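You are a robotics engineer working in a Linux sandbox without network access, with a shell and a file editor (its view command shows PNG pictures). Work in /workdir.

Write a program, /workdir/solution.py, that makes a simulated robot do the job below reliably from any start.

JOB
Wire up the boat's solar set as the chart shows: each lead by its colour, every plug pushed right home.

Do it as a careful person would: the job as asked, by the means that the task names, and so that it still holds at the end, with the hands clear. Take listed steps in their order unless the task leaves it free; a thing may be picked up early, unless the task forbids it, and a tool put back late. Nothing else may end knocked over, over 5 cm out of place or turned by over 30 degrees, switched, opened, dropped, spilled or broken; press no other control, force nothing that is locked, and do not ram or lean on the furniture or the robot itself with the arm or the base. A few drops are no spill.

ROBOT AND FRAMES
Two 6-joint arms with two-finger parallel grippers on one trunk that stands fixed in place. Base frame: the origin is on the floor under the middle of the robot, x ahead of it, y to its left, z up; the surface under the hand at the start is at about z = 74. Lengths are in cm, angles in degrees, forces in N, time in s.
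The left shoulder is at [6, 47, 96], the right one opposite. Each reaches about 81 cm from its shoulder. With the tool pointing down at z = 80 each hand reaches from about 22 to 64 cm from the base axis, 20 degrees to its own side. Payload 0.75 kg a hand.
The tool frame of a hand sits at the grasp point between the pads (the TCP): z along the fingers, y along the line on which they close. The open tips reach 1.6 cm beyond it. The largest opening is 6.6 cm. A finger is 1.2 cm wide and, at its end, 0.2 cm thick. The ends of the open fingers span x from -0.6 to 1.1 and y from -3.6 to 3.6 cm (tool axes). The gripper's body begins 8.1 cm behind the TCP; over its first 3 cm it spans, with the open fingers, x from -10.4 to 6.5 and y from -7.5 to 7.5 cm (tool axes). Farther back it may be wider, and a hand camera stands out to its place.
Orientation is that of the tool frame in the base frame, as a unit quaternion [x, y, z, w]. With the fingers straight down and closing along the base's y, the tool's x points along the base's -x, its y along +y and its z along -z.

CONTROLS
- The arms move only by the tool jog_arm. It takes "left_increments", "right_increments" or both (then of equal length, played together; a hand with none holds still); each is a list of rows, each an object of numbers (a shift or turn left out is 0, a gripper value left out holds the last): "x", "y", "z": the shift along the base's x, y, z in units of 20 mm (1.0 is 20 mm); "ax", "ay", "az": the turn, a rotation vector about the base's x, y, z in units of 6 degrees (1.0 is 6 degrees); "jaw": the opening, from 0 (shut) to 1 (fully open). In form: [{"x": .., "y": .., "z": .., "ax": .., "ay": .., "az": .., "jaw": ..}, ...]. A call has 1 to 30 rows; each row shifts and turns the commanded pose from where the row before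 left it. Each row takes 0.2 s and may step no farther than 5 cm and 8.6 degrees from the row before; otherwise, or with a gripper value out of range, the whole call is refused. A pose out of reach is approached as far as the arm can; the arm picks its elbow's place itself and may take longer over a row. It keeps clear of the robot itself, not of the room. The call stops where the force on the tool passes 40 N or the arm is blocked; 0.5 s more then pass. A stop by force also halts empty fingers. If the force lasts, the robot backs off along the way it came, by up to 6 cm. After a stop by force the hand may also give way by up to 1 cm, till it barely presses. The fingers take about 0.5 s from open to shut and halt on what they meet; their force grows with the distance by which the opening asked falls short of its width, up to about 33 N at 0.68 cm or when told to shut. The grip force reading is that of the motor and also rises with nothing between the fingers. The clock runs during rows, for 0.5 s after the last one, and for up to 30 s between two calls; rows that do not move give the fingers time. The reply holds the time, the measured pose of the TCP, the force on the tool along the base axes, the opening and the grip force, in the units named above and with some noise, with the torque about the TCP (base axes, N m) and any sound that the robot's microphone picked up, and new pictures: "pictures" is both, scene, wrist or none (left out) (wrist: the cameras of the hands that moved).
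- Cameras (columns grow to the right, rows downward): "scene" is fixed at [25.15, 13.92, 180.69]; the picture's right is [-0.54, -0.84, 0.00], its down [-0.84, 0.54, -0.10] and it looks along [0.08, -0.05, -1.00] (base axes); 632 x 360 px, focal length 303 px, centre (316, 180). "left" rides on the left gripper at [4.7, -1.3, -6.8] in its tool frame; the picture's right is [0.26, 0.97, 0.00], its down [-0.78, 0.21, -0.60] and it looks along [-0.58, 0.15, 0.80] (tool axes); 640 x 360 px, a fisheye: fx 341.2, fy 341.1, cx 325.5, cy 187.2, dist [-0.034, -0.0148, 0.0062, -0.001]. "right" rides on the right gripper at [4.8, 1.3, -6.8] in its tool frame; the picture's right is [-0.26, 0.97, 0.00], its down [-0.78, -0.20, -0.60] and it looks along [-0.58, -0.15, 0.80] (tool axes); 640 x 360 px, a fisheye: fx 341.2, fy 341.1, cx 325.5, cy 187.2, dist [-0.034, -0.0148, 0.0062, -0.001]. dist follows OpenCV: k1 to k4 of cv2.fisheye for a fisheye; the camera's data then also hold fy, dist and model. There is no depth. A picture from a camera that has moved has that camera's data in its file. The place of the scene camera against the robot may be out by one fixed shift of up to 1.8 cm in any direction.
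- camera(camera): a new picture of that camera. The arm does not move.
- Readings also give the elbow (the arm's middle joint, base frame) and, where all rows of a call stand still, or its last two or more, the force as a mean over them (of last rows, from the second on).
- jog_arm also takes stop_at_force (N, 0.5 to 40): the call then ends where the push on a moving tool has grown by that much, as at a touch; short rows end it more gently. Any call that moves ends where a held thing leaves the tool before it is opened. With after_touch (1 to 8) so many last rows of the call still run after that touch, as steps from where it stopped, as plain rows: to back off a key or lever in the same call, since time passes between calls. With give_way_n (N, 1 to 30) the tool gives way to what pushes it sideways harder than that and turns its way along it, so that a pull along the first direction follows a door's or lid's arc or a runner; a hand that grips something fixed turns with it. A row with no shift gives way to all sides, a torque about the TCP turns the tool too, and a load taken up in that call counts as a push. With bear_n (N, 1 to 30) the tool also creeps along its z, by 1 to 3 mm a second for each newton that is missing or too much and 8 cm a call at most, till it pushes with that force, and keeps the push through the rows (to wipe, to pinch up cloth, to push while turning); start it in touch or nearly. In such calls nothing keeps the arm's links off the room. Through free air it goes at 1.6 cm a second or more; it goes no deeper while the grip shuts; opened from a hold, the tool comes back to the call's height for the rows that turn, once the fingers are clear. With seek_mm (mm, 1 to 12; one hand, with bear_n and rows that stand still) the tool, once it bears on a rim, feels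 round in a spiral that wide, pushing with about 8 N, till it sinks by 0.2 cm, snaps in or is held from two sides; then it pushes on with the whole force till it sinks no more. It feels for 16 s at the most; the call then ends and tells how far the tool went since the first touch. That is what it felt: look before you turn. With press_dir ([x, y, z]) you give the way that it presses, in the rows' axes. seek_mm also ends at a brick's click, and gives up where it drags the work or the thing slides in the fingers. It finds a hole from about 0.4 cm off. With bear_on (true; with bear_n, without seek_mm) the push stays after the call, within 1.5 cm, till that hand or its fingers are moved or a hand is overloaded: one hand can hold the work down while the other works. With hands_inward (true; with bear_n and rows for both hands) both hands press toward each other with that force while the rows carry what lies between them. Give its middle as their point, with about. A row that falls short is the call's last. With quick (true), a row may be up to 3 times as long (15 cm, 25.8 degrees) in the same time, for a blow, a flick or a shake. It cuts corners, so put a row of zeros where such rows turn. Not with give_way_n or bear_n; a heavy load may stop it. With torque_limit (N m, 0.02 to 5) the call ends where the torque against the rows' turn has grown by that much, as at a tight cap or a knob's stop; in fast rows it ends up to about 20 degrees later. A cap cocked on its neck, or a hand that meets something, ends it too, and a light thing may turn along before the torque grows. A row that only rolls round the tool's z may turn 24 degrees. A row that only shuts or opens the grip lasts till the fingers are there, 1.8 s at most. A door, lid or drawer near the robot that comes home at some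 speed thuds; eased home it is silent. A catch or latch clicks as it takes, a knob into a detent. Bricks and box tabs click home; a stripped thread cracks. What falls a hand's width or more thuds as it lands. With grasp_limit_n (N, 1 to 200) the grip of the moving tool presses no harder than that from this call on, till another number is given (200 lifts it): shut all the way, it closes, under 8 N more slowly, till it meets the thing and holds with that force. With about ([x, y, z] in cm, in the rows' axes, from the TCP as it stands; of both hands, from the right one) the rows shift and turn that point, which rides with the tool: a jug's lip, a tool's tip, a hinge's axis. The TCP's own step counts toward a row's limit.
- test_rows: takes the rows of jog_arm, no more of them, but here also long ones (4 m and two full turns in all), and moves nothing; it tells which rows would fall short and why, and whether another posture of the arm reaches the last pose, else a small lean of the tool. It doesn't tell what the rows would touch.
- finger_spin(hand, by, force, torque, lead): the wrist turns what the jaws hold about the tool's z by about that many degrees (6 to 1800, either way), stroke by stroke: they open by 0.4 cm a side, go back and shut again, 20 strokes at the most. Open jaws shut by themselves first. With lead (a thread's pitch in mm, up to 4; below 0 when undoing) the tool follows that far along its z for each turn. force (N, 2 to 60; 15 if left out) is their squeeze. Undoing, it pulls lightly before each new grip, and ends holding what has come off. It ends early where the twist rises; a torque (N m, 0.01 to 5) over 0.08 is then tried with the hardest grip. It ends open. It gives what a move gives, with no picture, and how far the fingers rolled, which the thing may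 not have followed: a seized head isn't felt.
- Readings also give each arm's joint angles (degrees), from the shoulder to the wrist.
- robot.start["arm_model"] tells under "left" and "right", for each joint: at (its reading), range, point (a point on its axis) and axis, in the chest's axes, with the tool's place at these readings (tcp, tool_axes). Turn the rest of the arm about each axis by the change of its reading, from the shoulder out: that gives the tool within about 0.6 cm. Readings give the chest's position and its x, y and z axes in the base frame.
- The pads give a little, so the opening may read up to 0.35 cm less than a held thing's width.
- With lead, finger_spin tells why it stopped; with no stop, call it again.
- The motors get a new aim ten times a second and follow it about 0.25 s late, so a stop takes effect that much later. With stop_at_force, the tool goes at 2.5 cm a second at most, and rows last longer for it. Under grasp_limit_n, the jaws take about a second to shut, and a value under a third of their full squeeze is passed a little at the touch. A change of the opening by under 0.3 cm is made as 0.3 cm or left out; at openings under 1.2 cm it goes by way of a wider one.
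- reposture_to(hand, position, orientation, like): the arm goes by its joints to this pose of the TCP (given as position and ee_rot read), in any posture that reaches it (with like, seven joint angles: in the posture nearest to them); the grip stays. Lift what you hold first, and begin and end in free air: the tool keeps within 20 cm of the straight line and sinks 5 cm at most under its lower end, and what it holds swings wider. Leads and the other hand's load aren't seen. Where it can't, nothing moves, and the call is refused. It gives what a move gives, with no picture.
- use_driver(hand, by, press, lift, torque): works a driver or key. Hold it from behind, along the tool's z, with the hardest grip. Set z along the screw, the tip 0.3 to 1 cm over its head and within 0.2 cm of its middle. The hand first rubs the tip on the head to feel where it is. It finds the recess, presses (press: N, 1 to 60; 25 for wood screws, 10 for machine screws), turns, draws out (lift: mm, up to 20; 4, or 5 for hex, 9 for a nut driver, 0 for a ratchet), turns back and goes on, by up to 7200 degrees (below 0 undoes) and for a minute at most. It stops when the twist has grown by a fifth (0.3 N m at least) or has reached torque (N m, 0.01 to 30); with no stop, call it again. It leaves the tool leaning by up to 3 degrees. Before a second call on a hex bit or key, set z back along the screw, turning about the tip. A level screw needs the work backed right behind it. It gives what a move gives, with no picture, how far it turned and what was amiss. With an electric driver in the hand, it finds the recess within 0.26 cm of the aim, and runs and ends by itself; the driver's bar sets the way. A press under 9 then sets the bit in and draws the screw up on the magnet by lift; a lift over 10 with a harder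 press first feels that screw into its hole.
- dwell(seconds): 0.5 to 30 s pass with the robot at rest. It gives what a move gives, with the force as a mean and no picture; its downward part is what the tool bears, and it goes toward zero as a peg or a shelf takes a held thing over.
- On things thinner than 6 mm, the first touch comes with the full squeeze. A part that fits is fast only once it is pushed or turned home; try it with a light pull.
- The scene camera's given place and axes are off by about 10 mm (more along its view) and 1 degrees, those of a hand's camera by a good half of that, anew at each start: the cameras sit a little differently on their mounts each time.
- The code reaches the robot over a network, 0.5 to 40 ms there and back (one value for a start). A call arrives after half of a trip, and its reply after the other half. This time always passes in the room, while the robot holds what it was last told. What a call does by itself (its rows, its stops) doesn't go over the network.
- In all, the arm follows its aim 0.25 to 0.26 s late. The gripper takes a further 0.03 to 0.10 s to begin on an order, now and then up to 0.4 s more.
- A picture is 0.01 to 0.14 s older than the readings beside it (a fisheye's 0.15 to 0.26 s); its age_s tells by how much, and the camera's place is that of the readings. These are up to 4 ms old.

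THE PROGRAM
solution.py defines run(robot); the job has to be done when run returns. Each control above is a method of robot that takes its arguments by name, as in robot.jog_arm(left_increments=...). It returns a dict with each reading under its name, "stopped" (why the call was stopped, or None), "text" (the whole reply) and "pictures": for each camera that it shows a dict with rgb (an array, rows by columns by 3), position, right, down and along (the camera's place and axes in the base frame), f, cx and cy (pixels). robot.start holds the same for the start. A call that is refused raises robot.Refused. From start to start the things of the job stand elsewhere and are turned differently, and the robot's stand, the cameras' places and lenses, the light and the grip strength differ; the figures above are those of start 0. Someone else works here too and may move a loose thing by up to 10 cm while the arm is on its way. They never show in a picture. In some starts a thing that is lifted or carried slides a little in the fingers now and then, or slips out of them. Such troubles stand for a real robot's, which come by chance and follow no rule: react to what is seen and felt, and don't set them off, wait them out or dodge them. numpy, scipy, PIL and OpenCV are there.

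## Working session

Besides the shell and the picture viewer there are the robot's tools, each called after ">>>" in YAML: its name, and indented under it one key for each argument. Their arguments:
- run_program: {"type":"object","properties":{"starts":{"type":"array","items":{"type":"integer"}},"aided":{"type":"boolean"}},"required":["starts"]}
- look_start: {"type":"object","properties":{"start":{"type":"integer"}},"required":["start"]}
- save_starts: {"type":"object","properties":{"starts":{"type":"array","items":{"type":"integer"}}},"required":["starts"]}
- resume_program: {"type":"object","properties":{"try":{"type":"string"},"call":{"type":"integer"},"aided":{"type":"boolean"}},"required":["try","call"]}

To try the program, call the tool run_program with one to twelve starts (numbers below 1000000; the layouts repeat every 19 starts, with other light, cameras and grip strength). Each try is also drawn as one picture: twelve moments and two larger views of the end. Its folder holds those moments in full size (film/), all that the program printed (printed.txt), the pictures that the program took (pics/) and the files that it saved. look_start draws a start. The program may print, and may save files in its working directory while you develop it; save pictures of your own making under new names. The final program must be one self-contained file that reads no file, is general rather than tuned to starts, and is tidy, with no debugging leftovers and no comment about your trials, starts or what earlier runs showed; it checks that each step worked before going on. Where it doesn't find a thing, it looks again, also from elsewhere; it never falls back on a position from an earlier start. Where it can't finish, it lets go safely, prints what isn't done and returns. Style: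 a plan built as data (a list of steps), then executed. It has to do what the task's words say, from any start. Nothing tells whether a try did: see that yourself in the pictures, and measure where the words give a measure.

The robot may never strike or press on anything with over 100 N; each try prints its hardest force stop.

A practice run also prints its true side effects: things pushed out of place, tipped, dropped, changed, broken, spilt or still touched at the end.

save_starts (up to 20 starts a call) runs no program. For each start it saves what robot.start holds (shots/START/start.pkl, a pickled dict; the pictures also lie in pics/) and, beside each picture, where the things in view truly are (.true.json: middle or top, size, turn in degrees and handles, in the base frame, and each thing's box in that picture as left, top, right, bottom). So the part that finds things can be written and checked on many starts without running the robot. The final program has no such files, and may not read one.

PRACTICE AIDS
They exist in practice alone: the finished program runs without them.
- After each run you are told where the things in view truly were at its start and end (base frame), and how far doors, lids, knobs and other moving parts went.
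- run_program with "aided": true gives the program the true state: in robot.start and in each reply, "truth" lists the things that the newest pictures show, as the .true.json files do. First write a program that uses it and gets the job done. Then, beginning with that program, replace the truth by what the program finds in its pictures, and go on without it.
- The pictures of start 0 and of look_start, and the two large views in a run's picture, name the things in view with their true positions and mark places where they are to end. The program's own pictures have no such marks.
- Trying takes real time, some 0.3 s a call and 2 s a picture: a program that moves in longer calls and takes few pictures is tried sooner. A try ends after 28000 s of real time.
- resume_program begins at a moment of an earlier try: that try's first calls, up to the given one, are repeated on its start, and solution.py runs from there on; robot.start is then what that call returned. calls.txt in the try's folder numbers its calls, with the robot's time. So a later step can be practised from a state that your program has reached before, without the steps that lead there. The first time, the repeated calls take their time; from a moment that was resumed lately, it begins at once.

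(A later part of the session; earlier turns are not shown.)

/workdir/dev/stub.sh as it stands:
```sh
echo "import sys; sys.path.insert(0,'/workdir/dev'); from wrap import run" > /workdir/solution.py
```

View /workdir/v/m.png

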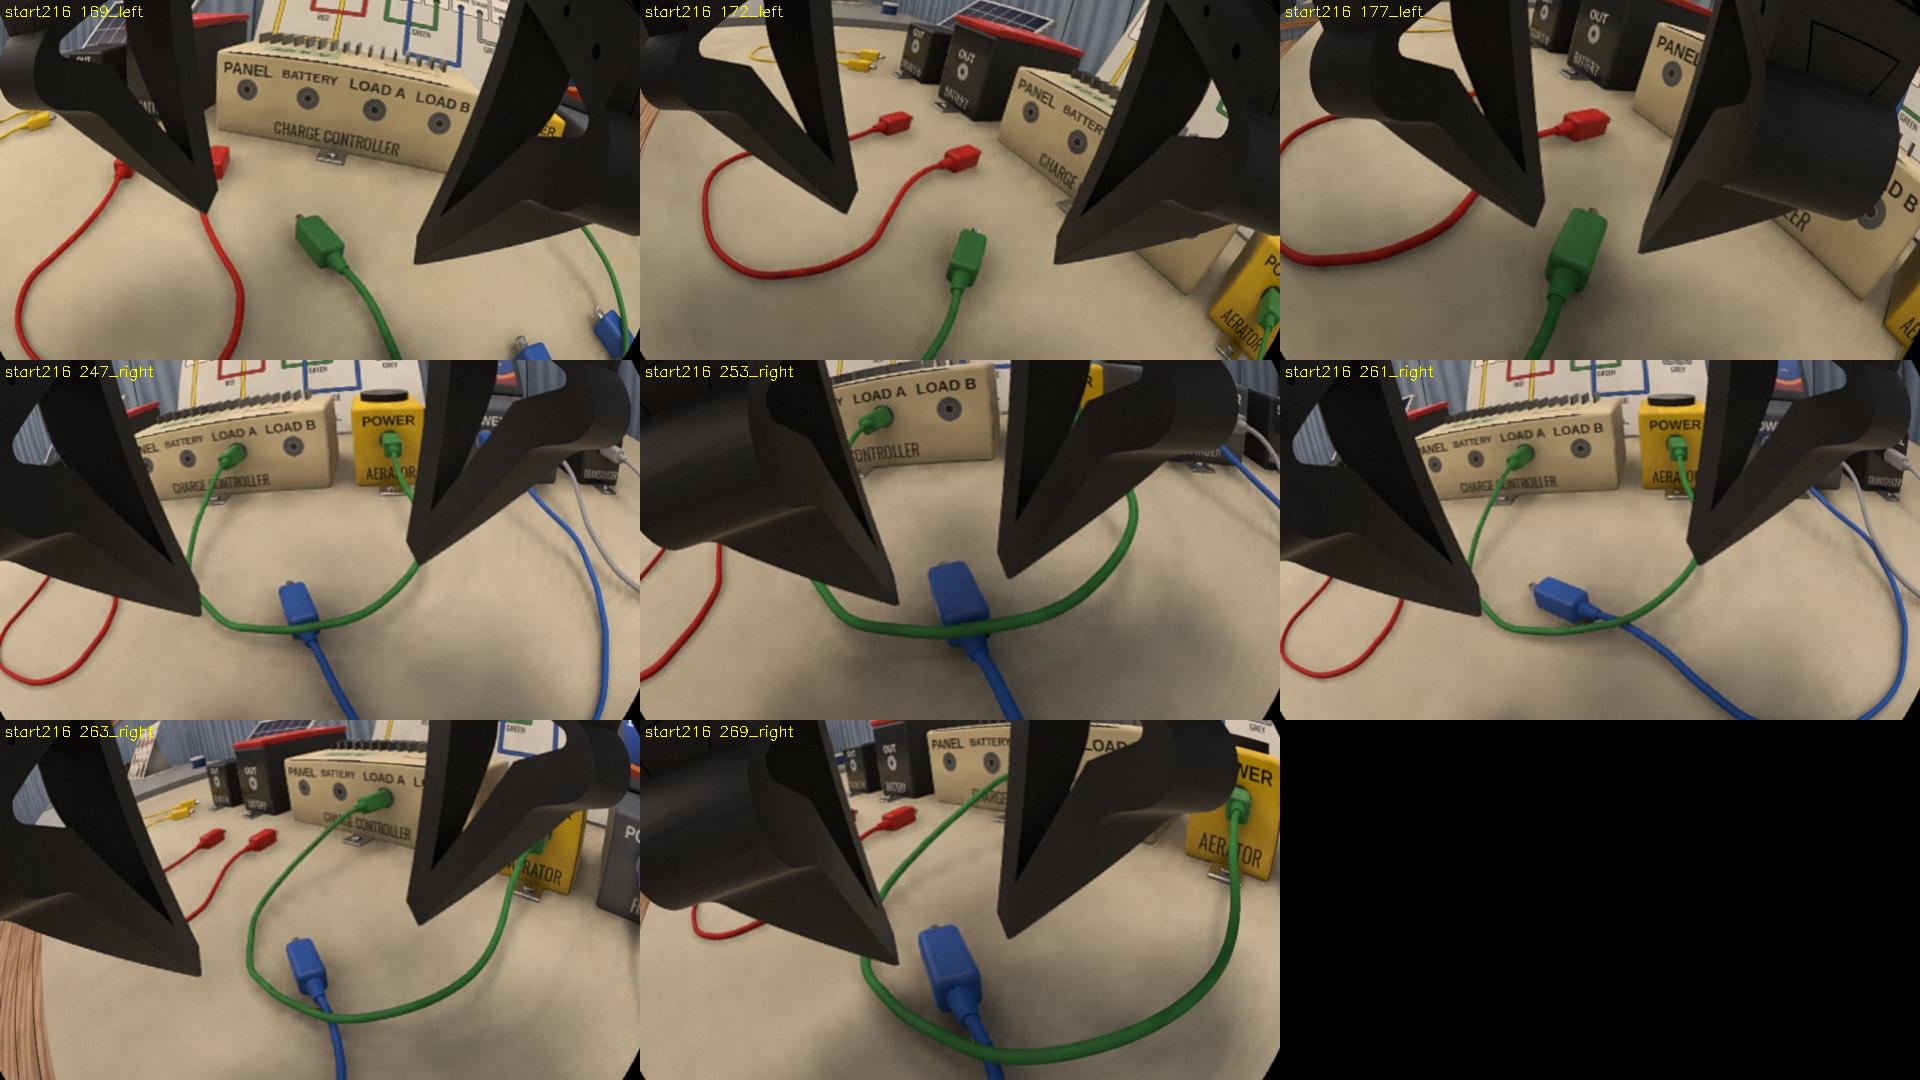

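View /workdir/v/m2.png

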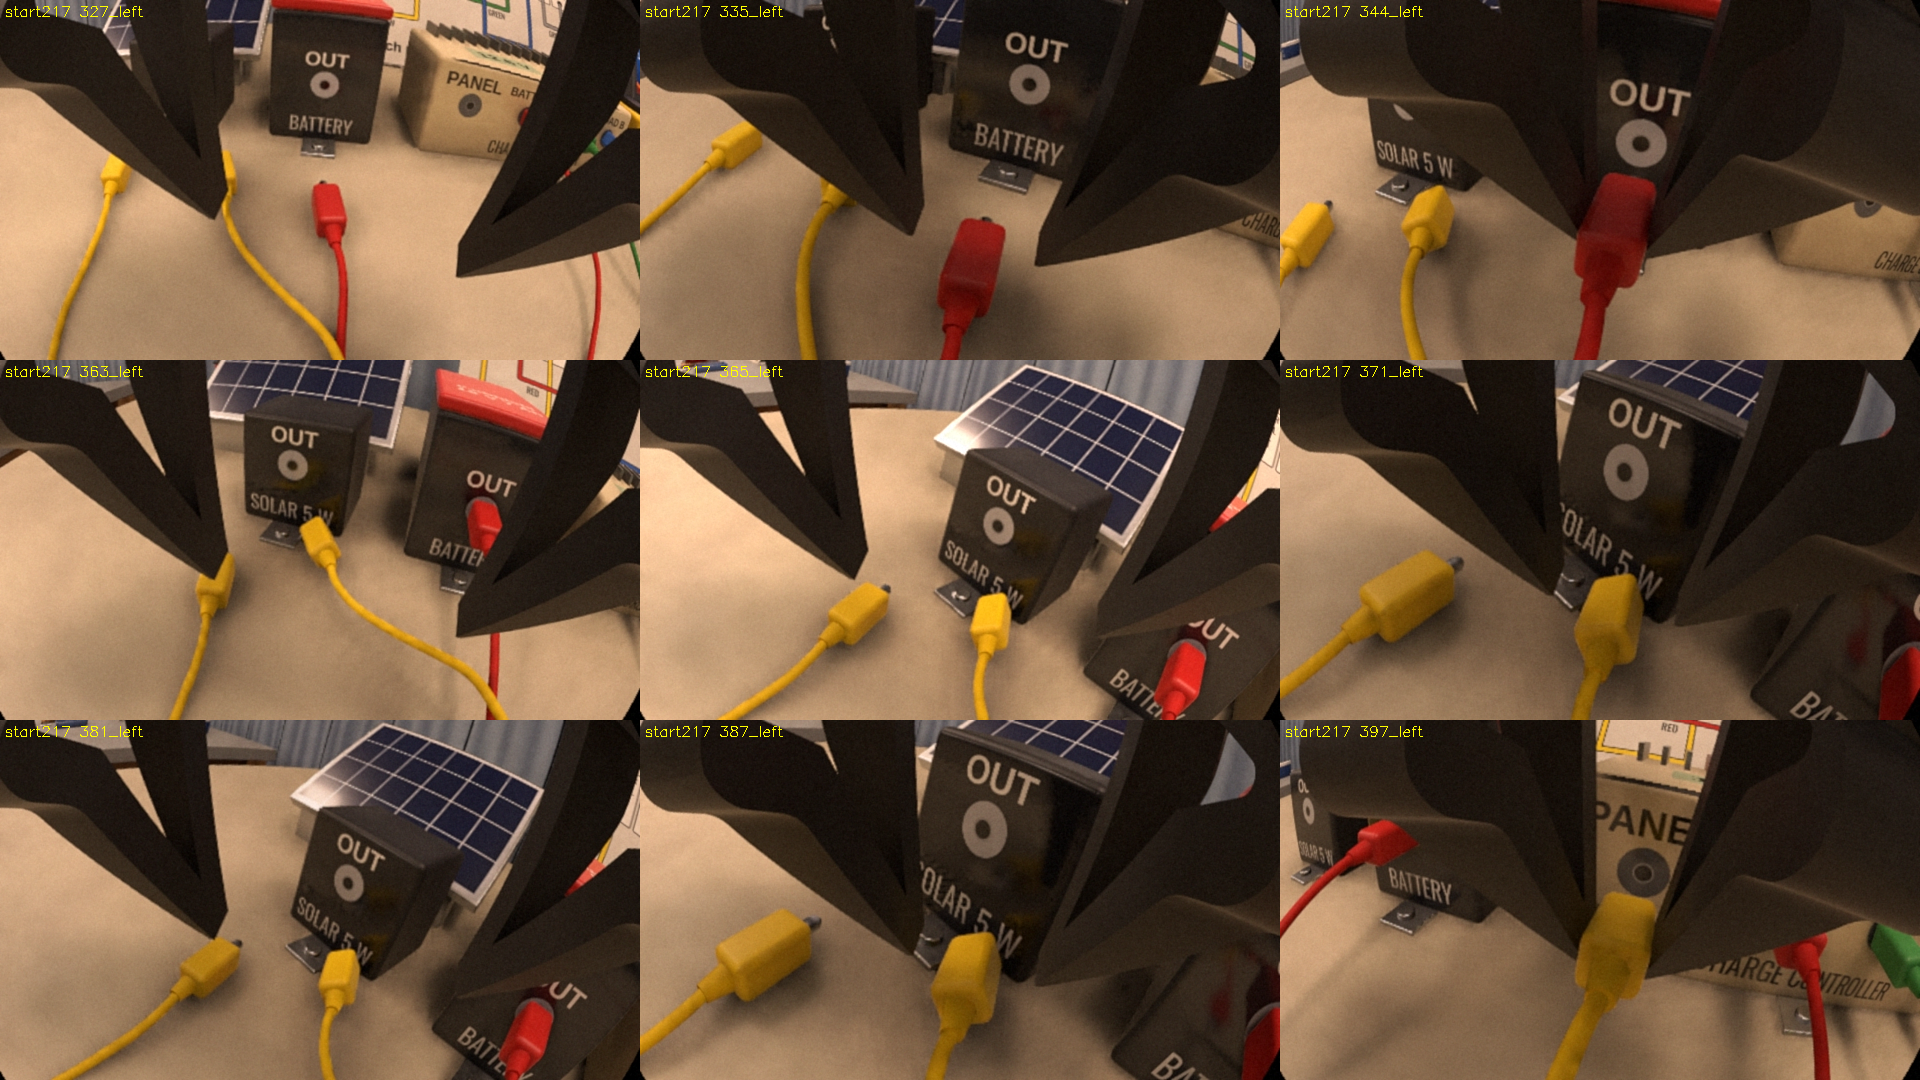

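>>> run_program:
  starts: [1003,2511,4807,7320,13579,24680,51234,77777,123457,345678,654321,987654]

```text
start 1003: the program ran to its end; ended at 562 s after 500 calls; force stops 0; side effects: none; picture: runs/024_start1003/film.png
truly, at the start (base frame, cm): yellow lead middle [35.2, 38.0, 74.3]; yellow plug middle [45.2, 44.7, 74.7], turned -74.0 degrees; yellow plug middle [47.2, 37.8, 74.7], turned -74.0 degrees; red lead middle [34.0, 22.5, 74.3]; red plug middle [41.9, 31.5, 74.7], turned -59.0 degrees; red plug middle [45.7, 25.3, 74.7], turned -59.0 degrees; green lead middle [35.6, 4.4, 74.4]; green plug middle [48.1, 8.3, 74.7], turned -84.0 degrees; green plug middle [46.0, -0.7, 74.7], turned -98.0 degrees; blue lead middle [36.5, -7.2, 74.3]; blue plug middle [46.4, -2.8, 74.7], turned -89.0 degrees; blue plug middle [49.4, -10.4, 74.7], turned -90.0 degrees; grey lead middle [31.7, -34.2, 74.3]; grey plug middle [41.0, -25.2, 74.7], turned -62.0 degrees; grey plug middle [44.4, -31.6, 74.7], turned -62.0 degrees
truly, at the end (base frame, cm): yellow lead middle [42.9, 29.4, 76.2]; yellow plug middle [53.5, 40.5, 78.5], turned -90.0 degrees; yellow plug middle [53.5, 18.5, 78.5], turned -90.0 degrees; red lead middle [42.5, 20.9, 76.0]; red plug middle [53.5, 29.2, 78.5], turned -90.0 degrees; red plug middle [53.5, 13.0, 78.5], turned -90.0 degrees; green lead middle [42.4, 0.1, 76.1]; green plug middle [53.5, 7.4, 78.5], turned -90.0 degrees; green plug middle [53.5, -6.8, 78.5], turned -90.0 degrees; blue lead middle [42.6, -6.6, 76.0]; blue plug middle [53.5, 1.9, 78.5], turned -90.0 degrees; blue plug middle [53.5, -15.8, 78.5], turned -90.0 degrees; grey lead middle [42.3, -26.2, 76.1]; grey plug middle [54.5, -21.4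, 78.5], turned -90.0 degrees; grey plug middle [54.5, -31.5, 78.5], turned -90.0 degrees

start 2511: the program ran to its end; ended at 559 s after 522 calls; force stops 0; side effects: none; picture: runs/024_start2511/film.png
truly, at the start (base frame, cm): yellow lead middle [36.3, 41.6, 74.3]; yellow plug middle [48.3, 42.0, 74.7], turned -104.0 degrees; yellow plug middle [46.5, 35.1, 74.7], turned -106.0 degrees; red lead middle [34.8, 28.5, 74.3]; red plug middle [46.7, 26.4, 74.7], turned -117.0 degrees; red plug middle [43.3, 20.1, 74.7], turned -118.0 degrees; green lead middle [33.4, 3.3, 74.3]; green plug middle [43.4, 10.1, 74.7], turned -73.0 degrees; green plug middle [45.4, 3.2, 74.7], turned -73.0 degrees; blue lead middle [37.1, -13.0, 74.3]; blue plug middle [46.4, -5.4, 74.7], turned -68.0 degrees; blue plug middle [49.1, -12.1, 74.7], turned -68.0 degrees; grey lead middle [32.2, -26.5, 74.3]; grey plug middle [45.0, -24.6, 74.7], turned -97.0 degrees; grey plug middle [44.1, -31.7, 74.7], turned -97.0 degrees
truly, at the end (base frame, cm): yellow lead middle [43.0, 29.5, 76.2]; yellow plug middle [53.5, 40.5, 78.5], turned -90.0 degrees; yellow plug middle [53.5, 18.5, 78.5], turned -90.0 degrees; red lead middle [42.5, 20.9, 76.0]; red plug middle [53.5, 29.2, 78.5], turned -90.0 degrees; red plug middle [53.5, 13.0, 78.5], turned -90.0 degrees; green lead middle [42.3, 0.1, 76.2]; green plug middle [53.5, 7.4, 78.5], turned -90.0 degrees; green plug middle [53.4, -6.8, 78.6], turned -90.0 degrees; blue lead middle [42.6, -7.0, 76.1]; blue plug middle [53.4, 2.0, 78.5], turned -93.0 degrees; blue plug middle [53.5, -15.8, 78.5], turned -91.0 degrees; grey lead middle [42.3, -26.2, 76.1]; grey plug middle [54.5, -21.4, 78.5], turned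 -90.0 degrees; grey plug middle [54.5, -31.5, 78.5], turned -90.0 degrees

start 4807: the program ran to its end; ended at 583 s after 525 calls; force stops 0; side effects: none; picture: runs/024_start4807/film.png
truly, at the start (base frame, cm): yellow lead middle [26.1, 40.9, 74.3]; yellow plug middle [38.1, 40.8, 74.7], turned -108.0 degrees; yellow plug middle [35.9, 34.0, 74.7], turned -108.0 degrees; red lead middle [31.8, 22.5, 74.3]; red plug middle [42.2, 28.5, 74.7], turned -77.0 degrees; red plug middle [43.8, 21.5, 74.7], turned -77.0 degrees; green lead middle [30.8, 1.1, 74.4]; green plug middle [42.0, 6.2, 74.7], turned -82.0 degrees; green plug middle [42.3, -1.0, 74.7], turned -82.0 degrees; blue lead middle [29.3, -10.9, 74.5]; blue plug middle [39.8, -6.0, 74.7], turned -84.0 degrees; blue plug middle [41.4, -12.9, 74.7], turned -83.0 degrees; grey lead middle [24.9, -25.9, 74.3]; grey plug middle [36.6, -20.4, 74.7], turned -81.0 degrees; grey plug middle [37.8, -27.5, 74.7], turned -81.0 degrees
truly, at the end (base frame, cm): yellow lead middle [38.0, 29.4, 76.2]; yellow plug middle [48.5, 40.5, 78.5], turned -90.0 degrees; yellow plug middle [48.5, 18.5, 78.5], turned -90.0 degrees; red lead middle [37.5, 20.9, 76.0]; red plug middle [48.5, 29.2, 78.5], turned -90.0 degrees; red plug middle [48.5, 13.0, 78.5], turned -90.0 degrees; green lead middle [39.8, 1.4, 76.8]; green plug middle [48.5, -6.8, 78.5], turned -90.0 degrees; green plug middle [48.5, 7.4, 78.5], turned -90.0 degrees; blue lead middle [37.6, -6.7, 75.9]; blue plug middle [48.5, 1.9, 78.5], turned -90.0 degrees; blue plug middle [48.5, -15.8, 78.5], turned -91.0 degrees; grey lead middle [37.3, -26.7, 76.1]; grey plug middle [49.5, -21.4, 78.5], turned -90.0 degrees;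 grey plug middle [49.5, -31.5, 78.5], turned -90.0 degrees

start 7320: the program ran to its end; ended at 674 s after 623 calls; force stops 0; side effects: none; picture: runs/024_start7320/film.png
truly, at the start (base frame, cm): yellow lead middle [26.9, 32.2, 74.5]; yellow plug middle [36.1, 39.9, 74.7], turned -70.0 degrees; yellow plug middle [38.9, 33.4, 74.8], turned -68.0 degrees; red lead middle [28.4, 26.7, 74.3]; red plug middle [40.5, 26.4, 74.7], turned -107.0 degrees; red plug middle [38.1, 19.6, 74.7], turned -109.0 degrees; green lead middle [32.2, 11.6, 74.3]; green plug middle [43.8, 8.6, 74.7], turned -122.0 degrees; green plug middle [40.0, 2.5, 74.7], turned -122.0 degrees; blue lead middle [29.1, -4.4, 74.3]; blue plug middle [41.1, -4.6, 74.7], turned -109.0 degrees; blue plug middle [38.8, -11.4, 74.7], turned -109.0 degrees; grey lead middle [28.7, -18.4, 74.3]; grey plug middle [41.7, -17.7, 74.7], turned -103.0 degrees; grey plug middle [40.1, -24.7, 74.7], turned -103.0 degrees
truly, at the end (base frame, cm): yellow lead middle [37.9, 29.5, 76.1]; yellow plug middle [48.5, 40.5, 78.5], turned -90.0 degrees; yellow plug middle [48.5, 18.5, 78.4], turned -90.0 degrees; red lead middle [37.5, 21.1, 76.0]; red plug middle [48.5, 29.2, 78.5], turned -90.0 degrees; red plug middle [48.5, 13.0, 78.5], turned -90.0 degrees; green lead middle [37.4, 0.0, 76.1]; green plug middle [48.5, 7.4, 78.5], turned -90.0 degrees; green plug middle [48.5, -6.8, 78.5], turned -89.0 degrees; blue lead middle [37.5, -7.3, 75.9]; blue plug middle [48.4, 1.9, 78.4], turned -90.0 degrees; blue plug middle [48.5, -15.8, 78.5], turned -90.0 degrees; grey lead middle [37.3, -26.7, 76.1]; grey plug middle [49.5, -21.4, 78.5], turned -90.0 degrees; grey plug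 middle [49.5, -31.5, 78.5], turned -90.0 degrees
connect controller LOAD A: the plug does not click in

start 13579: the program ran to its end; ended at 627 s after 542 calls; force stops 0; side effects: none; picture: runs/024_start13579/film.png
truly, at the start (base frame, cm): yellow lead middle [25.1, 19.4, 74.4]; yellow plug middle [33.2, 28.4, 74.7], turned -61.0 degrees; yellow plug middle [36.7, 22.2, 74.8], turned -60.0 degrees; red lead middle [26.5, 13.7, 74.5]; red plug middle [38.0, 17.3, 74.7], turned -89.0 degrees; red plug middle [38.1, 10.2, 74.8], turned -90.0 degrees; green lead middle [30.0, 3.2, 74.3]; green plug middle [41.7, 0.3, 74.7], turned -121.0 degrees; green plug middle [38.0, -5.8, 74.7], turned -121.0 degrees; blue lead middle [30.5, -25.9, 74.4]; blue plug middle [41.8, -22.3, 74.7], turned -87.0 degrees; blue plug middle [42.1, -29.5, 74.7], turned -89.0 degrees; grey lead middle [29.7, -33.8, 74.4]; grey plug middle [43.3, -36.7, 74.7], turned -114.0 degrees; grey plug middle [38.6, -41.3, 74.7], turned -112.0 degrees
truly, at the end (base frame, cm): yellow lead middle [38.0, 19.4, 76.1]; yellow plug middle [48.5, 30.5, 78.5], turned -90.0 degrees; yellow plug middle [48.5, 8.5, 78.5], turned -90.0 degrees; red lead middle [37.4, 11.2, 76.1]; red plug middle [48.5, 19.2, 78.5], turned -89.0 degrees; red plug middle [48.5, 3.0, 78.5], turned -90.0 degrees; green lead middle [37.4, -9.9, 76.1]; green plug middle [48.5, -2.6, 78.5], turned -90.0 degrees; green plug middle [48.5, -16.8, 78.5], turned -91.0 degrees; blue lead middle [37.6, -18.0, 76.3]; blue plug middle [48.5, -8.1, 78.5], turned -90.0 degrees; blue plug middle [48.5, -25.8, 78.5], turned -90.0 degrees; grey lead middle [37.9, -33.6, 76.2]; grey plug middle [49.5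, -31.4, 78.5], turned -90.0 degrees; grey plug middle [49.5, -41.5, 78.5], turned -91.0 degrees

start 24680: the program ran to its end; ended at 2317 s after 2003 calls; force stops 3, the hardest at 40 N; side effects: none; picture: runs/024_start24680/film.png
truly, at the start (base frame, cm): yellow lead middle [35.5, 41.1, 74.3]; yellow plug middle [47.4, 39.4, 74.7], turned -115.0 degrees; yellow plug middle [44.3, 32.9, 74.7], turned -115.0 degrees; red lead middle [31.9, 8.6, 74.4]; red plug middle [38.8, 18.4, 74.7], turned -52.0 degrees; red plug middle [43.2, 12.8, 74.7], turned -53.0 degrees; green lead middle [26.7, -1.3, 74.4]; green plug middle [38.3, -3.2, 74.8], turned -116.0 degrees; green plug middle [35.7, -9.8, 74.7], turned -118.0 degrees; blue lead middle [30.3, -28.9, 74.4]; blue plug middle [36.6, -18.9, 74.7], turned -56.0 degrees; blue plug middle [43.1, -26.0, 74.7], turned -56.0 degrees; grey lead middle [28.6, -31.9, 74.3]; grey plug middle [41.8, -33.1, 74.7], turned -108.0 degrees; grey plug middle [38.8, -39.4, 74.7], turned -108.0 degrees
truly, at the end (base frame, cm): yellow lead middle [38.0, 19.4, 76.0]; yellow plug middle [48.5, 30.5, 78.5], turned -90.0 degrees; yellow plug middle [48.5, 8.5, 78.5], turned -90.0 degrees; red lead middle [38.3, 8.1, 76.1]; red plug middle [48.5, 19.2, 78.5], turned -90.0 degrees; red plug middle [48.5, 3.0, 78.5], turned -90.0 degrees; green lead middle [37.6, -8.4, 76.0]; green plug middle [48.5, -2.6, 78.5], turned -90.0 degrees; green plug middle [48.5, -16.8, 78.5], turned -90.0 degrees; blue lead middle [38.1, -18.9, 76.0]; blue plug middle [48.5, -8.1, 78.5], turned -90.0 degrees; blue plug middle [48.3, -25.7, 78.4], turned -94.0 degrees; grey lead middle [40.0, -33.9, 78.5]; grey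 plug middle [49.5, -31.4, 78.5], turned -89.0 degrees; grey plug middle [49.2, -41.5, 78.5], turned -90.0 degrees
connect transducer SIGNAL: the plug does not click in
connect transducer SIGNAL: the plug does not click in
connect transducer SIGNAL: the fingers stand 0.0 cm apart, so they hold no plug squarely
connect transducer SIGNAL: the plug is not where it was seen
connect transducer SIGNAL: the plug is not where it was seen
connect transducer SIGNAL: the plug is not where it was seen
connect transducer SIGNAL: the plug is not where it was seen
connect transducer SIGNAL: the plug is not under the fingers
connect transducer SIGNAL: the plug has slipped too far in the fingers
connect fish finder SONAR: the plug has slipped too far in the fingers
connect controller LOAD B: the plug does not click in
connect controller LOAD B: the plug does not click in
secure transducer SIGNAL: no loose grey plug is to be seen
secure transducer SIGNAL: no loose grey plug is to be seen
secure transducer SIGNAL: no loose grey plug is to be seen
secure transducer SIGNAL: no loose grey plug is to be seen
secure transducer SIGNAL: the plug is not under the fingers
secure transducer SIGNAL: no loose grey plug is to be seen
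secure transducer SIGNAL: no loose grey plug is to be seen
secure transducer SIGNAL: no loose grey plug is to be seen
secure transducer SIGNAL: no loose grey plug is to be seen
Not done: the grey plug is not in transducer SIGNAL.

start 51234: the program ran to its end; ended at 654 s after 600 calls; force stops 0; side effects: none; picture: runs/024_start51234/film.png
truly, at the start (base frame, cm): yellow lead middle [28.5, 34.8, 74.3]; yellow plug middle [39.5, 39.6, 74.7], turned -84.0 degrees; yellow plug middle [40.3, 32.5, 74.7], turned -84.0 degrees; red lead middle [29.1, 19.4, 74.3]; red plug middle [40.7, 22.6, 74.7], turned -92.0 degrees; red plug middle [40.4, 15.4, 74.7], turned -92.0 degrees; green lead middle [32.5, 1.9, 74.3]; green plug middle [40.7, 10.7, 74.7], turned -61.0 degrees; green plug middle [44.2, 4.4, 74.7], turned -61.0 degrees; blue lead middle [33.9, -18.0, 74.3]; blue plug middle [44.8, -12.8, 74.7], turned -82.0 degrees; blue plug middle [45.8, -19.9, 74.7], turned -82.0 degrees; grey lead middle [34.3, -39.2, 74.3]; grey plug middle [44.4, -30.9, 74.7], turned -67.0 degrees; grey plug middle [47.2, -37.6, 74.7], turned -67.0 degrees
truly, at the end (base frame, cm): yellow lead middle [42.9, 24.4, 76.2]; yellow plug middle [53.5, 35.5, 78.5], turned -90.0 degrees; yellow plug middle [53.5, 13.5, 78.5], turned -89.0 degrees; red lead middle [42.4, 16.0, 76.0]; red plug middle [53.5, 24.2, 78.5], turned -90.0 degrees; red plug middle [53.5, 8.0, 78.5], turned -90.0 degrees; green lead middle [42.4, -5.1, 76.1]; green plug middle [53.5, 2.4, 78.5], turned -90.0 degrees; green plug middle [53.5, -11.8, 78.5], turned -90.0 degrees; blue lead middle [42.5, -12.0, 76.1]; blue plug middle [53.5, -3.1, 78.5], turned -89.0 degrees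; blue plug middle [53.5, -20.8, 78.5], turned -91.0 degrees; grey lead middle [42.3, -31.2, 76.2]; grey plug middle [54.5, -26.4, 78.5], turned -90.0 degrees; grey plug middle [54.5, -36.5, 78.5], turned -90.0 degrees
connect fish finder SONAR: the plug does not click in

start 77777: the program ran to its end; ended at 573 s after 509 calls; force stops 0; side effects: none; picture: runs/024_start77777/film.png
truly, at the start (base frame, cm): yellow lead middle [28.5, 34.8, 74.3]; yellow plug middle [39.5, 39.6, 74.7], turned -84.0 degrees; yellow plug middle [40.3, 32.5, 74.7], turned -84.0 degrees; red lead middle [29.1, 19.4, 74.3]; red plug middle [40.6, 22.6, 74.7], turned -92.0 degrees; red plug middle [40.4, 15.4, 74.7], turned -92.0 degrees; green lead middle [32.5, 1.9, 74.3]; green plug middle [40.7, 10.7, 74.7], turned -61.0 degrees; green plug middle [44.2, 4.4, 74.7], turned -61.0 degrees; blue lead middle [33.9, -18.0, 74.3]; blue plug middle [44.8, -12.8, 74.7], turned -82.0 degrees; blue plug middle [45.8, -19.9, 74.7], turned -82.0 degrees; grey lead middle [34.3, -39.2, 74.3]; grey plug middle [44.4, -30.9, 74.7], turned -67.0 degrees; grey plug middle [47.2, -37.6, 74.7], turned -67.0 degrees
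truly, at the end (base frame, cm): yellow lead middle [42.9, 24.4, 76.2]; yellow plug middle [53.5, 35.5, 78.5], turned -89.0 degrees; yellow plug middle [53.5, 13.5, 78.5], turned -90.0 degrees; red lead middle [42.4, 15.9, 76.0]; red plug middle [53.5, 24.2, 78.5], turned -90.0 degrees; red plug middle [53.5, 8.0, 78.5], turned -90.0 degrees; green lead middle [42.4, -5.0, 76.1]; green plug middle [53.5, 2.4, 78.5], turned -90.0 degrees; green plug middle [53.5, -11.8, 78.5], turned -90.0 degrees; blue lead middle [42.5, -11.8, 76.1]; blue plug middle [53.5, -3.1, 78.5], turned -90.0 degrees; blue plug middle [53.5, -20.8, 78.5], turned -90.0 degrees; grey lead middle [42.3, -31.2, 76.1]; grey plug middle [54.5, -26.4, 78.5], turned -90.0 degrees; grey plug middle [54.5, -36.5, 78.5], turned -90.0 degrees

start 123457: the program ran to its end; ended at 613 s after 536 calls; force stops 0; side effects: none; picture: runs/024_start123457/film.png
truly, at the start (base frame, cm): yellow lead middle [33.6, 31.9, 74.3]; yellow plug middle [45.3, 34.4, 74.7], turned -96.0 degrees; yellow plug middle [44.6, 27.2, 74.7], turned -96.0 degrees; red lead middle [34.9, 8.9, 74.3]; red plug middle [42.9, 17.8, 74.7], turned -59.0 degrees; red plug middle [46.6, 11.6, 74.7], turned -59.0 degrees; green lead middle [31.2, -6.5, 74.3]; green plug middle [42.7, -3.0, 74.7], turned -91.0 degrees; green plug middle [42.7, -10.2, 74.7], turned -91.0 degrees; blue lead middle [35.1, -23.0, 74.3]; blue plug middle [45.8, -17.7, 74.7], turned -81.0 degrees; blue plug middle [46.9, -24.8, 74.7], turned -81.0 degrees; grey lead middle [30.2, -31.0, 74.5]; grey plug middle [43.1, -33.4, 74.8], turned -115.0 degrees; grey plug middle [39.8, -39.8, 74.7], turned -117.0 degrees
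truly, at the end (base frame, cm): yellow lead middle [42.9, 19.4, 76.2]; yellow plug middle [53.5, 30.5, 78.5], turned -90.0 degrees; yellow plug middle [53.5, 8.5, 78.5], turned -90.0 degrees; red lead middle [42.4, 11.0, 76.1]; red plug middle [53.5, 19.2, 78.5], turned -90.0 degrees; red plug middle [53.4, 3.1, 78.5], turned -93.0 degrees; green lead middle [42.4, -9.2, 76.2]; green plug middle [53.5, -2.6, 78.5], turned -90.0 degrees; green plug middle [53.5, -16.8, 78.5], turned -91.0 degrees; blue lead middle [42.5, -16.8, 76.1]; blue plug middle [53.5, -8.1, 78.5], turned -91.0 degrees; blue plug middle [53.5, -25.8, 78.5], turned -91.0 degrees; grey lead middle [42.3, -36.7, 76.1]; grey plug middle [54.5, -31.4, 78.5], turned -90.0 degrees; grey plug middle [54.5, -41.5, 78.5], turned -90.0 degrees

start 345678: the program ran to its end; ended at 579 s after 512 calls; force stops 0; side effects: none; picture: runs/024_start345678/film.png
truly, at the start (base frame, cm): yellow lead middle [27.5, 24.8, 74.3]; yellow plug middle [35.9, 33.4, 74.7], turned -62.0 degrees; yellow plug middle [39.3, 27.1, 74.7], turned -62.0 degrees; red lead middle [38.1, 13.9, 74.3]; red plug middle [49.8, 11.3, 74.7], turned -120.0 degrees; red plug middle [46.2, 5.0, 74.7], turned -120.0 degrees; green lead middle [35.2, -7.5, 74.3]; green plug middle [45.3, -1.1, 74.7], turned -75.0 degrees; green plug middle [47.2, -8.0, 74.7], turned -75.0 degrees; blue lead middle [35.2, -17.2, 74.4]; blue plug middle [46.6, -13.3, 74.8], turned -85.0 degrees; blue plug middle [46.7, -20.4, 74.7], turned -90.0 degrees; grey lead middle [27.5, -37.4, 74.3]; grey plug middle [39.6, -32.6, 74.7], turned -84.0 degrees; grey plug middle [40.3, -39.7, 74.7], turned -84.0 degrees
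truly, at the end (base frame, cm): yellow lead middle [42.9, 19.4, 76.1]; yellow plug middle [53.5, 30.5, 78.5], turned -89.0 degrees; yellow plug middle [53.5, 8.5, 78.5], turned -90.0 degrees; red lead middle [42.4, 11.0, 76.1]; red plug middle [53.5, 19.2, 78.5], turned -90.0 degrees; red plug middle [53.5, 3.0, 78.5], turned -90.0 degrees; green lead middle [42.4, -9.0, 76.1]; green plug middle [53.5, -2.6, 78.5], turned -90.0 degrees; green plug middle [53.5, -16.8, 78.5], turned -90.0 degrees; blue lead middle [42.5, -17.0, 76.2]; blue plug middle [53.5, -8.1, 78.5], turned -90.0 degrees; blue plug middle [53.5, -25.8, 78.5], turned -91.0 degrees; grey lead middle [42.3, -36.6, 76.1]; grey plug middle [54.5, -31.4, 78.5], turned -90.0 degrees; grey plug middle [54.5, -41.5, 78.5], turned -90.0 degrees

start 654321: the program ran to its end; ended at 554 s after 506 calls; force stops 0; side effects: none; picture: runs/024_start654321/film.png
truly, at the start (base frame, cm): yellow lead middle [35.5, 41.1, 74.3]; yellow plug middle [47.4, 39.4, 74.7], turned -115.0 degrees; yellow plug middle [44.3, 32.9, 74.7], turned -115.0 degrees; red lead middle [31.9, 8.6, 74.4]; red plug middle [38.8, 18.4, 74.7], turned -52.0 degrees; red plug middle [43.2, 12.8, 74.7], turned -53.0 degrees; green lead middle [26.7, -1.3, 74.4]; green plug middle [38.3, -3.1, 74.8], turned -116.0 degrees; green plug middle [35.7, -9.8, 74.7], turned -118.0 degrees; blue lead middle [30.3, -28.9, 74.4]; blue plug middle [36.6, -18.9, 74.7], turned -56.0 degrees; blue plug middle [43.1, -26.0, 74.7], turned -56.0 degrees; grey lead middle [28.6, -31.9, 74.3]; grey plug middle [41.8, -33.1, 74.7], turned -108.0 degrees; grey plug middle [38.8, -39.4, 74.7], turned -108.0 degrees
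truly, at the end (base frame, cm): yellow lead middle [38.0, 19.4, 76.0]; yellow plug middle [48.5, 30.5, 78.5], turned -90.0 degrees; yellow plug middle [48.5, 8.5, 78.5], turned -90.0 degrees; red lead middle [38.3, 8.2, 76.2]; red plug middle [48.5, 19.2, 78.5], turned -90.0 degrees; red plug middle [48.5, 3.0, 78.5], turned -90.0 degrees; green lead middle [37.7, -8.3, 76.0]; green plug middle [48.5, -2.6, 78.5], turned -90.0 degrees; green plug middle [48.5, -16.8, 78.5], turned -90.0 degrees; blue lead middle [37.5, -17.4, 76.2]; blue plug middle [48.5, -8.1, 78.5], turned -90.0 degrees; blue plug middle [48.5, -25.8, 78.5], turned -90.0 degrees; grey lead middle [38.2, -33.4, 76.3]; grey plug middle [49.5, -31.4, 78.5], turned -90.0 degrees; grey plug middle [49.5, -41.5, 78.5], turned -90.0 degrees

start 987654: the program ran to its end; ended at 555 s after 499 calls; force stops 0; side effects: none; picture: runs/024_start987654/film.png
truly, at the start (base frame, cm): yellow lead middle [35.2, 38.0, 74.3]; yellow plug middle [45.2, 44.7, 74.7], turned -74.0 degrees; yellow plug middle [47.2, 37.7, 74.7], turned -74.0 degrees; red lead middle [34.0, 22.5, 74.3]; red plug middle [41.9, 31.5, 74.7], turned -59.0 degrees; red plug middle [45.7, 25.3, 74.7], turned -59.0 degrees; green lead middle [35.6, 4.4, 74.4]; green plug middle [48.1, 8.3, 74.7], turned -84.0 degrees; green plug middle [46.0, -0.7, 74.7], turned -98.0 degrees; blue lead middle [36.5, -7.2, 74.3]; blue plug middle [46.4, -2.8, 74.7], turned -89.0 degrees; blue plug middle [49.4, -10.4, 74.7], turned -91.0 degrees; grey lead middle [31.6, -34.2, 74.3]; grey plug middle [41.0, -25.2, 74.7], turned -62.0 degrees; grey plug middle [44.4, -31.6, 74.7], turned -62.0 degrees
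truly, at the end (base frame, cm): yellow lead middle [42.9, 29.4, 76.2]; yellow plug middle [53.5, 40.5, 78.5], turned -90.0 degrees; yellow plug middle [53.5, 18.5, 78.5], turned -90.0 degrees; red lead middle [42.5, 20.9, 76.0]; red plug middle [53.5, 29.1, 78.5], turned -88.0 degrees; red plug middle [53.5, 13.0, 78.5], turned -90.0 degrees; green lead middle [42.4, 0.1, 76.1]; green plug middle [53.5, 7.4, 78.5], turned -90.0 degrees; green plug middle [53.5, -6.8, 78.5], turned -90.0 degrees; blue lead middle [42.6, -6.6, 76.0]; blue plug middle [53.5, 1.9, 78.5], turned -90.0 degrees; blue plug middle [53.5, -15.8, 78.5], turned -90.0 degrees; grey lead middle [42.3, -26.2, 76.1]; grey plug middle [54.5, -21.4, 78.5], turned -90.0 degrees; grey plug middle [54.5, -31.5, 78.5], turned -90.0 degrees
```

```bash
cd /workdir && cp solution.py dev/old/solution_024.py && cp dev/main.py dev/old/main_024.py && sh dev/stub.sh && cat dev/wrap.py dev/summ.py
```

```text
import sys,pickle,time,traceback,copy
import numpy as np
import main
from main import *
np.set_printoptions(suppress=True,linewidth=200,precision=2)
class Rec:
    def __init__(s,robot): s.r=robot;s.start=robot.start;s.Refused=robot.Refused;s.calls=[];s.truth=[]
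    def __getattr__(s,n):
        def f(**kw):
            r=getattr(s.r,n)(**kw);s.calls.append((n,kw,r))
            if r.get('pictures'): s.truth=r.get('truth',[])
            x=[x for x in r['text'].split('\n') if 'heard' in x or 'out of reach' in x]
            if r.get('stopped') or [y for y in x if 'snap' not in y]: s.say('   !! call',len(s.calls),r.get('stopped'),x)
            return r
        return f
    def say(s,*a): s.out.write(' '.join(map(str,a))+'\n');s.out.flush()
def snap(j):
    return dict(place=copy.copy(j.row.place),filled=copy.deepcopy(j.filled),loose={c:[tuple(p) for p in v] for c,v in j.loose.items()},working=j.working and j.working.side,
        arms=[dict(errors=a.errors.copy(),fingertips=a.fingertips,lag=a.lag.copy(),sag=a.sag.copy(),aim=a.aim.copy(),mount=tuple(a.mount),sight=list(j.row.sightings[a])) for a in j.arms])
def restore(j,s):
    j.row.place=s['place'];j.filled=s['filled'] if isinstance(s['filled'],type(j.filled)) else dict.fromkeys(s['filled'],0.);j.loose={c:[Pose(*p) for p in v] for c,v in s['loose'].items()}
    for a,d in zip(j.arms,s['arms']):
        a.errors,a.fingertips,a.lag,a.sag,a.aim,a.mount=d['errors'],d['fingertips'],d['lag'],d['sag'],d['aim'],Pose(*d['mount']);j.row.sightings[a]=d['sight']
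        if a.side==s['working']: j.working=a
def run(robot,resume=None,script=None):
    states={}
    rec=Rec(robot);rec.out=open('notes.txt','w');ev=[];say=rec.say;J=[];t0=time.time()
    init=Job.__init__
    def ini(s,r):
        init(s,r);J.append(s)
        if resume: restore(s,pickle.load(open('/workdir/runs/%s/states.pkl'%resume[0],'rb'))[resume[1]])
    Job.__init__=ini
    def note(tag,*a):
        n=len(rec.calls)
        if tag=='found': return
        if tag=='step':
            say('==',n,'%.0fs'%(time.time()-t0),*a)
            j=J[0];states[n+(resume[1] if resume else 0)]=snap(j)
            if j.row.place is not None and len(states)==1:
                say('row',j.row.place,{c:[(p.p[:2].round(0).tolist(),round(heading_of(p))) for p in v] for c,v in j.loose.items()})
                for arm in j.arms: m=j.row.misses(arm,arm.errors,j.row.place);say(np.degrees(arm.errors[:6]),arm.errors[6:9],np.degrees(arm.errors[9:]),'n',len(j.row.sightings[arm]),'tips',m[12:16],'rms %.2f'%m[16:].std())
            return
        arm=a[0]
        if tag=='grip':
            c,g,d=a[2];say(' ',n,'grip',a[1].p[:2].round(1),round(heading_of(a[1])),g.arm.side[0],g[1:],'direct' if d else 'RELAY','%.1f'%c)
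        elif tag in('hover','near','held','seated','miss'):
            view,colour,plug,sup=a[1:5]
            T=[t for t in rec.truth if t['name']==colour+' plug'];s=''
            t=min(T,key=lambda t:np.linalg.norm(t['centre']-plug.p)) if T else None
            if t: s='err %s yaw %.0f tilt %.0f (true %s %d %d)'%((plug.p+plug.R[:,0]*(LEADS[colour].pin-1)/2-t['centre']).round(2),(heading_of(plug)-t['yaw']-90+90)%180-90,np.degrees(np.arcsin(plug.R[2,0]))-t['tilt']+90,t['centre'],t['yaw']+90,t['tilt']-90)
            h=compose(inverse(arm.pose),plug)
            say(' ',n,tag,arm.side[0],'sup %.2f'%sup,s,*((h.p,np.degrees(turn_vector(tool_axes(0,0)@h.R)).round(1)) if tag=='held' else a[5:]))
            ev.append(dict(tag=tag,n=n,side=arm.side,colour=colour,plug=tuple(plug),sup=sup,q=view.q,errors=arm.errors.copy(),place=J[0].row.place.copy(),truth=t))
        elif tag in('down','shut','mouth','push'):
            g=a[1];say(' ',n,tag,arm.pose.p-g.p,np.degrees(turn_vector(arm.pose.R@g.R.T)).round(1),'f',arm.reply[arm.side+'_force'],'op',arm.opening,*a[2:],'SNAP' if 'snap' in arm.reply['text'] else '')
        elif tag=='ring':
            say(' ',n,tag,a[1],a[2],a[3].p-J[0].row.socket(a[1]).p,'aside %.2f ang %.1f roll %d'%a[4:7],'strain %.1f'%arm.strain(arm.pose))
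        else: say(' ',n,tag,arm.side[0],*a[1:])
    main.note=note
    main.print=lambda *a:(say('PRINT',len(rec.calls),*a),print(len(rec.calls),*a))
    try: script(Job(rec)) if script else main.run(rec)
    except Exception: print(traceback.format_exc()[-1500:])
    finally:
        Job.__init__=init
        print('calls',len(rec.calls),'filled',len(J[0].filled),'row',J[0].row.place)
        pickle.dump(states,open('states.pkl','wb'))
        pickle.dump(dict(start=rec.start,calls=rec.calls,ev=ev),open('log.pkl','wb'))
import sys,re,numpy as np
for run in sys.argv[1:]:
    T=open(f'/workdir/runs/{run}/notes.txt').read().split('\n');g=lambda tag:[l for l in T if re.match(r'\s+\d+ '+tag+' ',l)]
    sup=lambda tag:sorted(float(re.search(r'sup (\S+)',l)[1]) for l in g(tag))
    vec=lambda l:np.array(re.findall(r'\[([^\]]*)\]',l)[0].split(),float)
    print('##',run,'snapF',[l.split()[-2] for l in T if 'SNAP' in l],'miss',len(g('miss')),'search',len(g('search')),'noring',sum(' False ' in l for l in g('ring')),'/',len(g('ring')))
    print('   min sup near',sup('near')[:2],'held',sup('held')[:2],'down',np.abs([vec(l) for l in g('down')]).max(0),'mouth',np.abs([vec(l) for l in g('mouth')]).max(0),'hover',sup('hover')[:2])
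    for l in T:
        if re.search('!!|PRINT|RELAY| lay ',l): print('  ',l[:170])
```

>>> run_program:
  starts: [24680,7320,51234]
  aided: true

```text
start 24680: the program ran to its end; ended at 575 s after 525 calls; force stops 0; side effects: none; picture: runs/025_start24680/film.png
truly, at the start (base frame, cm): yellow lead middle [35.5, 41.1, 74.3]; yellow plug middle [47.4, 39.4, 74.7], turned -115.0 degrees; yellow plug middle [44.3, 32.9, 74.7], turned -115.0 degrees; red lead middle [31.9, 8.6, 74.4]; red plug middle [38.8, 18.4, 74.7], turned -52.0 degrees; red plug middle [43.2, 12.8, 74.7], turned -53.0 degrees; green lead middle [26.7, -1.3, 74.4]; green plug middle [38.3, -3.2, 74.8], turned -116.0 degrees; green plug middle [35.7, -9.8, 74.7], turned -118.0 degrees; blue lead middle [30.3, -28.9, 74.4]; blue plug middle [36.6, -18.9, 74.7], turned -56.0 degrees; blue plug middle [43.1, -26.0, 74.7], turned -56.0 degrees; grey lead middle [28.6, -31.9, 74.3]; grey plug middle [41.8, -33.1, 74.7], turned -108.0 degrees; grey plug middle [38.8, -39.4, 74.7], turned -108.0 degrees
truly, at the end (base frame, cm): yellow lead middle [38.0, 19.4, 76.0]; yellow plug middle [48.5, 30.5, 78.5], turned -90.0 degrees; yellow plug middle [48.5, 8.5, 78.5], turned -90.0 degrees; red lead middle [38.3, 8.2, 76.1]; red plug middle [48.5, 19.2, 78.5], turned -90.0 degrees; red plug middle [48.5, 3.0, 78.5], turned -90.0 degrees; green lead middle [37.7, -8.3, 76.0]; green plug middle [48.5, -2.6, 78.5], turned -90.0 degrees; green plug middle [48.5, -16.8, 78.5], turned -90.0 degrees; blue lead middle [37.5, -17.5, 76.2]; blue plug middle [48.5, -8.1, 78.5], turned -90.0 degrees; blue plug middle [48.5, -25.8, 78.5], turned -90.0 degrees; grey lead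 middle [38.1, -33.5, 76.3]; grey plug middle [49.5, -31.4, 78.5], turned -90.0 degrees; grey plug middle [49.5, -41.5, 78.5], turned -90.0 degrees
calls 525 filled 10 row [50.16  0.05 -0.13]

start 7320: the program ran to its end; ended at 1678 s after 1322 calls; force stops 3, the hardest at 40 N; side effects: none; picture: runs/025_start7320/film.png
truly, at the start (base frame, cm): yellow lead middle [26.9, 32.2, 74.5]; yellow plug middle [36.1, 39.9, 74.7], turned -70.0 degrees; yellow plug middle [38.9, 33.4, 74.8], turned -68.0 degrees; red lead middle [28.4, 26.7, 74.3]; red plug middle [40.5, 26.4, 74.7], turned -107.0 degrees; red plug middle [38.1, 19.6, 74.7], turned -109.0 degrees; green lead middle [32.2, 11.6, 74.3]; green plug middle [43.8, 8.6, 74.7], turned -122.0 degrees; green plug middle [40.0, 2.5, 74.7], turned -122.0 degrees; blue lead middle [29.1, -4.4, 74.3]; blue plug middle [41.1, -4.6, 74.7], turned -109.0 degrees; blue plug middle [38.8, -11.4, 74.7], turned -109.0 degrees; grey lead middle [28.7, -18.4, 74.3]; grey plug middle [41.7, -17.7, 74.7], turned -103.0 degrees; grey plug middle [40.1, -24.7, 74.7], turned -103.0 degrees
truly, at the end (base frame, cm): yellow lead middle [37.9, 29.5, 76.2]; yellow plug middle [48.5, 40.5, 78.5], turned -90.0 degrees; yellow plug middle [48.5, 18.5, 78.5], turned -90.0 degrees; red lead middle [37.5, 21.2, 76.0]; red plug middle [48.5, 29.2, 78.5], turned -91.0 degrees; red plug middle [48.5, 13.0, 78.5], turned -90.0 degrees; green lead middle [37.2, 0.2, 76.1]; green plug middle [48.1, 7.4, 78.5], turned -90.0 degrees; green plug middle [48.5, -6.8, 78.5], turned -90.0 degrees; blue lead middle [37.5, -7.2, 76.0]; blue plug middle [48.5, 1.9, 78.5], turned -90.0 degrees; blue plug middle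 [48.5, -15.8, 78.5], turned -90.0 degrees; grey lead middle [37.3, -26.8, 76.1]; grey plug middle [49.5, -21.4, 78.5], turned -90.0 degrees; grey plug middle [49.5, -31.5, 78.5], turned -90.0 degrees
263 connect controller LOAD A: stopped in row 6 (left hand): the force on the tool passed its limit at 40 N (the readings are from after the stop); the commanded pose is now the measured one
310 connect controller LOAD A: no loose green plug is to be seen
357 connect controller LOAD A: no loose green plug is to be seen
404 connect controller LOAD A: no loose green plug is to be seen
451 connect controller LOAD A: no loose green plug is to be seen
498 connect controller LOAD A: no loose green plug is to be seen
545 connect controller LOAD A: no loose green plug is to be seen
592 connect controller LOAD A: no loose green plug is to be seen
639 connect controller LOAD A: no loose green plug is to be seen
884 secure controller LOAD A: no loose green plug is to be seen
931 secure controller LOAD A: no loose green plug is to be seen
978 secure controller LOAD A: no loose green plug is to be seen
1025 secure controller LOAD A: no loose green plug is to be seen
1072 secure controller LOAD A: no loose green plug is to be seen
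1119 secure controller LOAD A: no loose green plug is to be seen
1166 secure controller LOAD A: no loose green plug is to be seen
1213 secure controller LOAD A: no loose green plug is to be seen
1260 secure controller LOAD A: no loose green plug is to be seen
1322 Not done: the green plug is not in controller LOAD A.
calls 1322 filled 9 row [49.98  9.73 -0.58]

start 51234: the program ran to its end; ended at 587 s after 527 calls; force stops 0; side effects: none; picture: runs/025_start51234/film.png
truly, at the start (base frame, cm): yellow lead middle [28.5, 34.8, 74.3]; yellow plug middle [39.5, 39.6, 74.7], turned -84.0 degrees; yellow plug middle [40.3, 32.5, 74.7], turned -84.0 degrees; red lead middle [29.1, 19.4, 74.3]; red plug middle [40.7, 22.6, 74.7], turned -92.0 degrees; red plug middle [40.4, 15.4, 74.7], turned -92.0 degrees; green lead middle [32.5, 1.9, 74.3]; green plug middle [40.7, 10.7, 74.7], turned -61.0 degrees; green plug middle [44.2, 4.4, 74.7], turned -61.0 degrees; blue lead middle [33.9, -18.0, 74.3]; blue plug middle [44.8, -12.8, 74.7], turned -82.0 degrees; blue plug middle [45.8, -19.9, 74.7], turned -82.0 degrees; grey lead middle [34.3, -39.2, 74.3]; grey plug middle [44.4, -30.9, 74.7], turned -67.0 degrees; grey plug middle [47.2, -37.6, 74.7], turned -67.0 degrees
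truly, at the end (base frame, cm): yellow lead middle [42.9, 24.4, 76.2]; yellow plug middle [53.5, 35.5, 78.5], turned -89.0 degrees; yellow plug middle [53.5, 13.5, 78.5], turned -90.0 degrees; red lead middle [42.4, 15.9, 76.1]; red plug middle [53.5, 24.2, 78.5], turned -90.0 degrees; red plug middle [53.5, 8.0, 78.5], turned -90.0 degrees; green lead middle [42.3, -5.0, 76.1]; green plug middle [53.5, 2.4, 78.5], turned -90.0 degrees; green plug middle [53.5, -11.8, 78.5], turned -91.0 degrees; blue lead middle [42.5, -11.8, 76.1]; blue plug middle [53.5, -3.1, 78.5], turned -90.0 degrees; blue plug middle [53.5, -20.8, 78.5], turned -90.0 degrees; grey lead middle [42.3, -31.2, 76.1]; grey plug middle [54.5, -26.4, 78.5], turned -90.0 degrees; grey plug middle [54.5, -36.5, 78.5], turned -90.0 degrees
calls 527 filled 10 row [54.89  4.73 -0.56]
```

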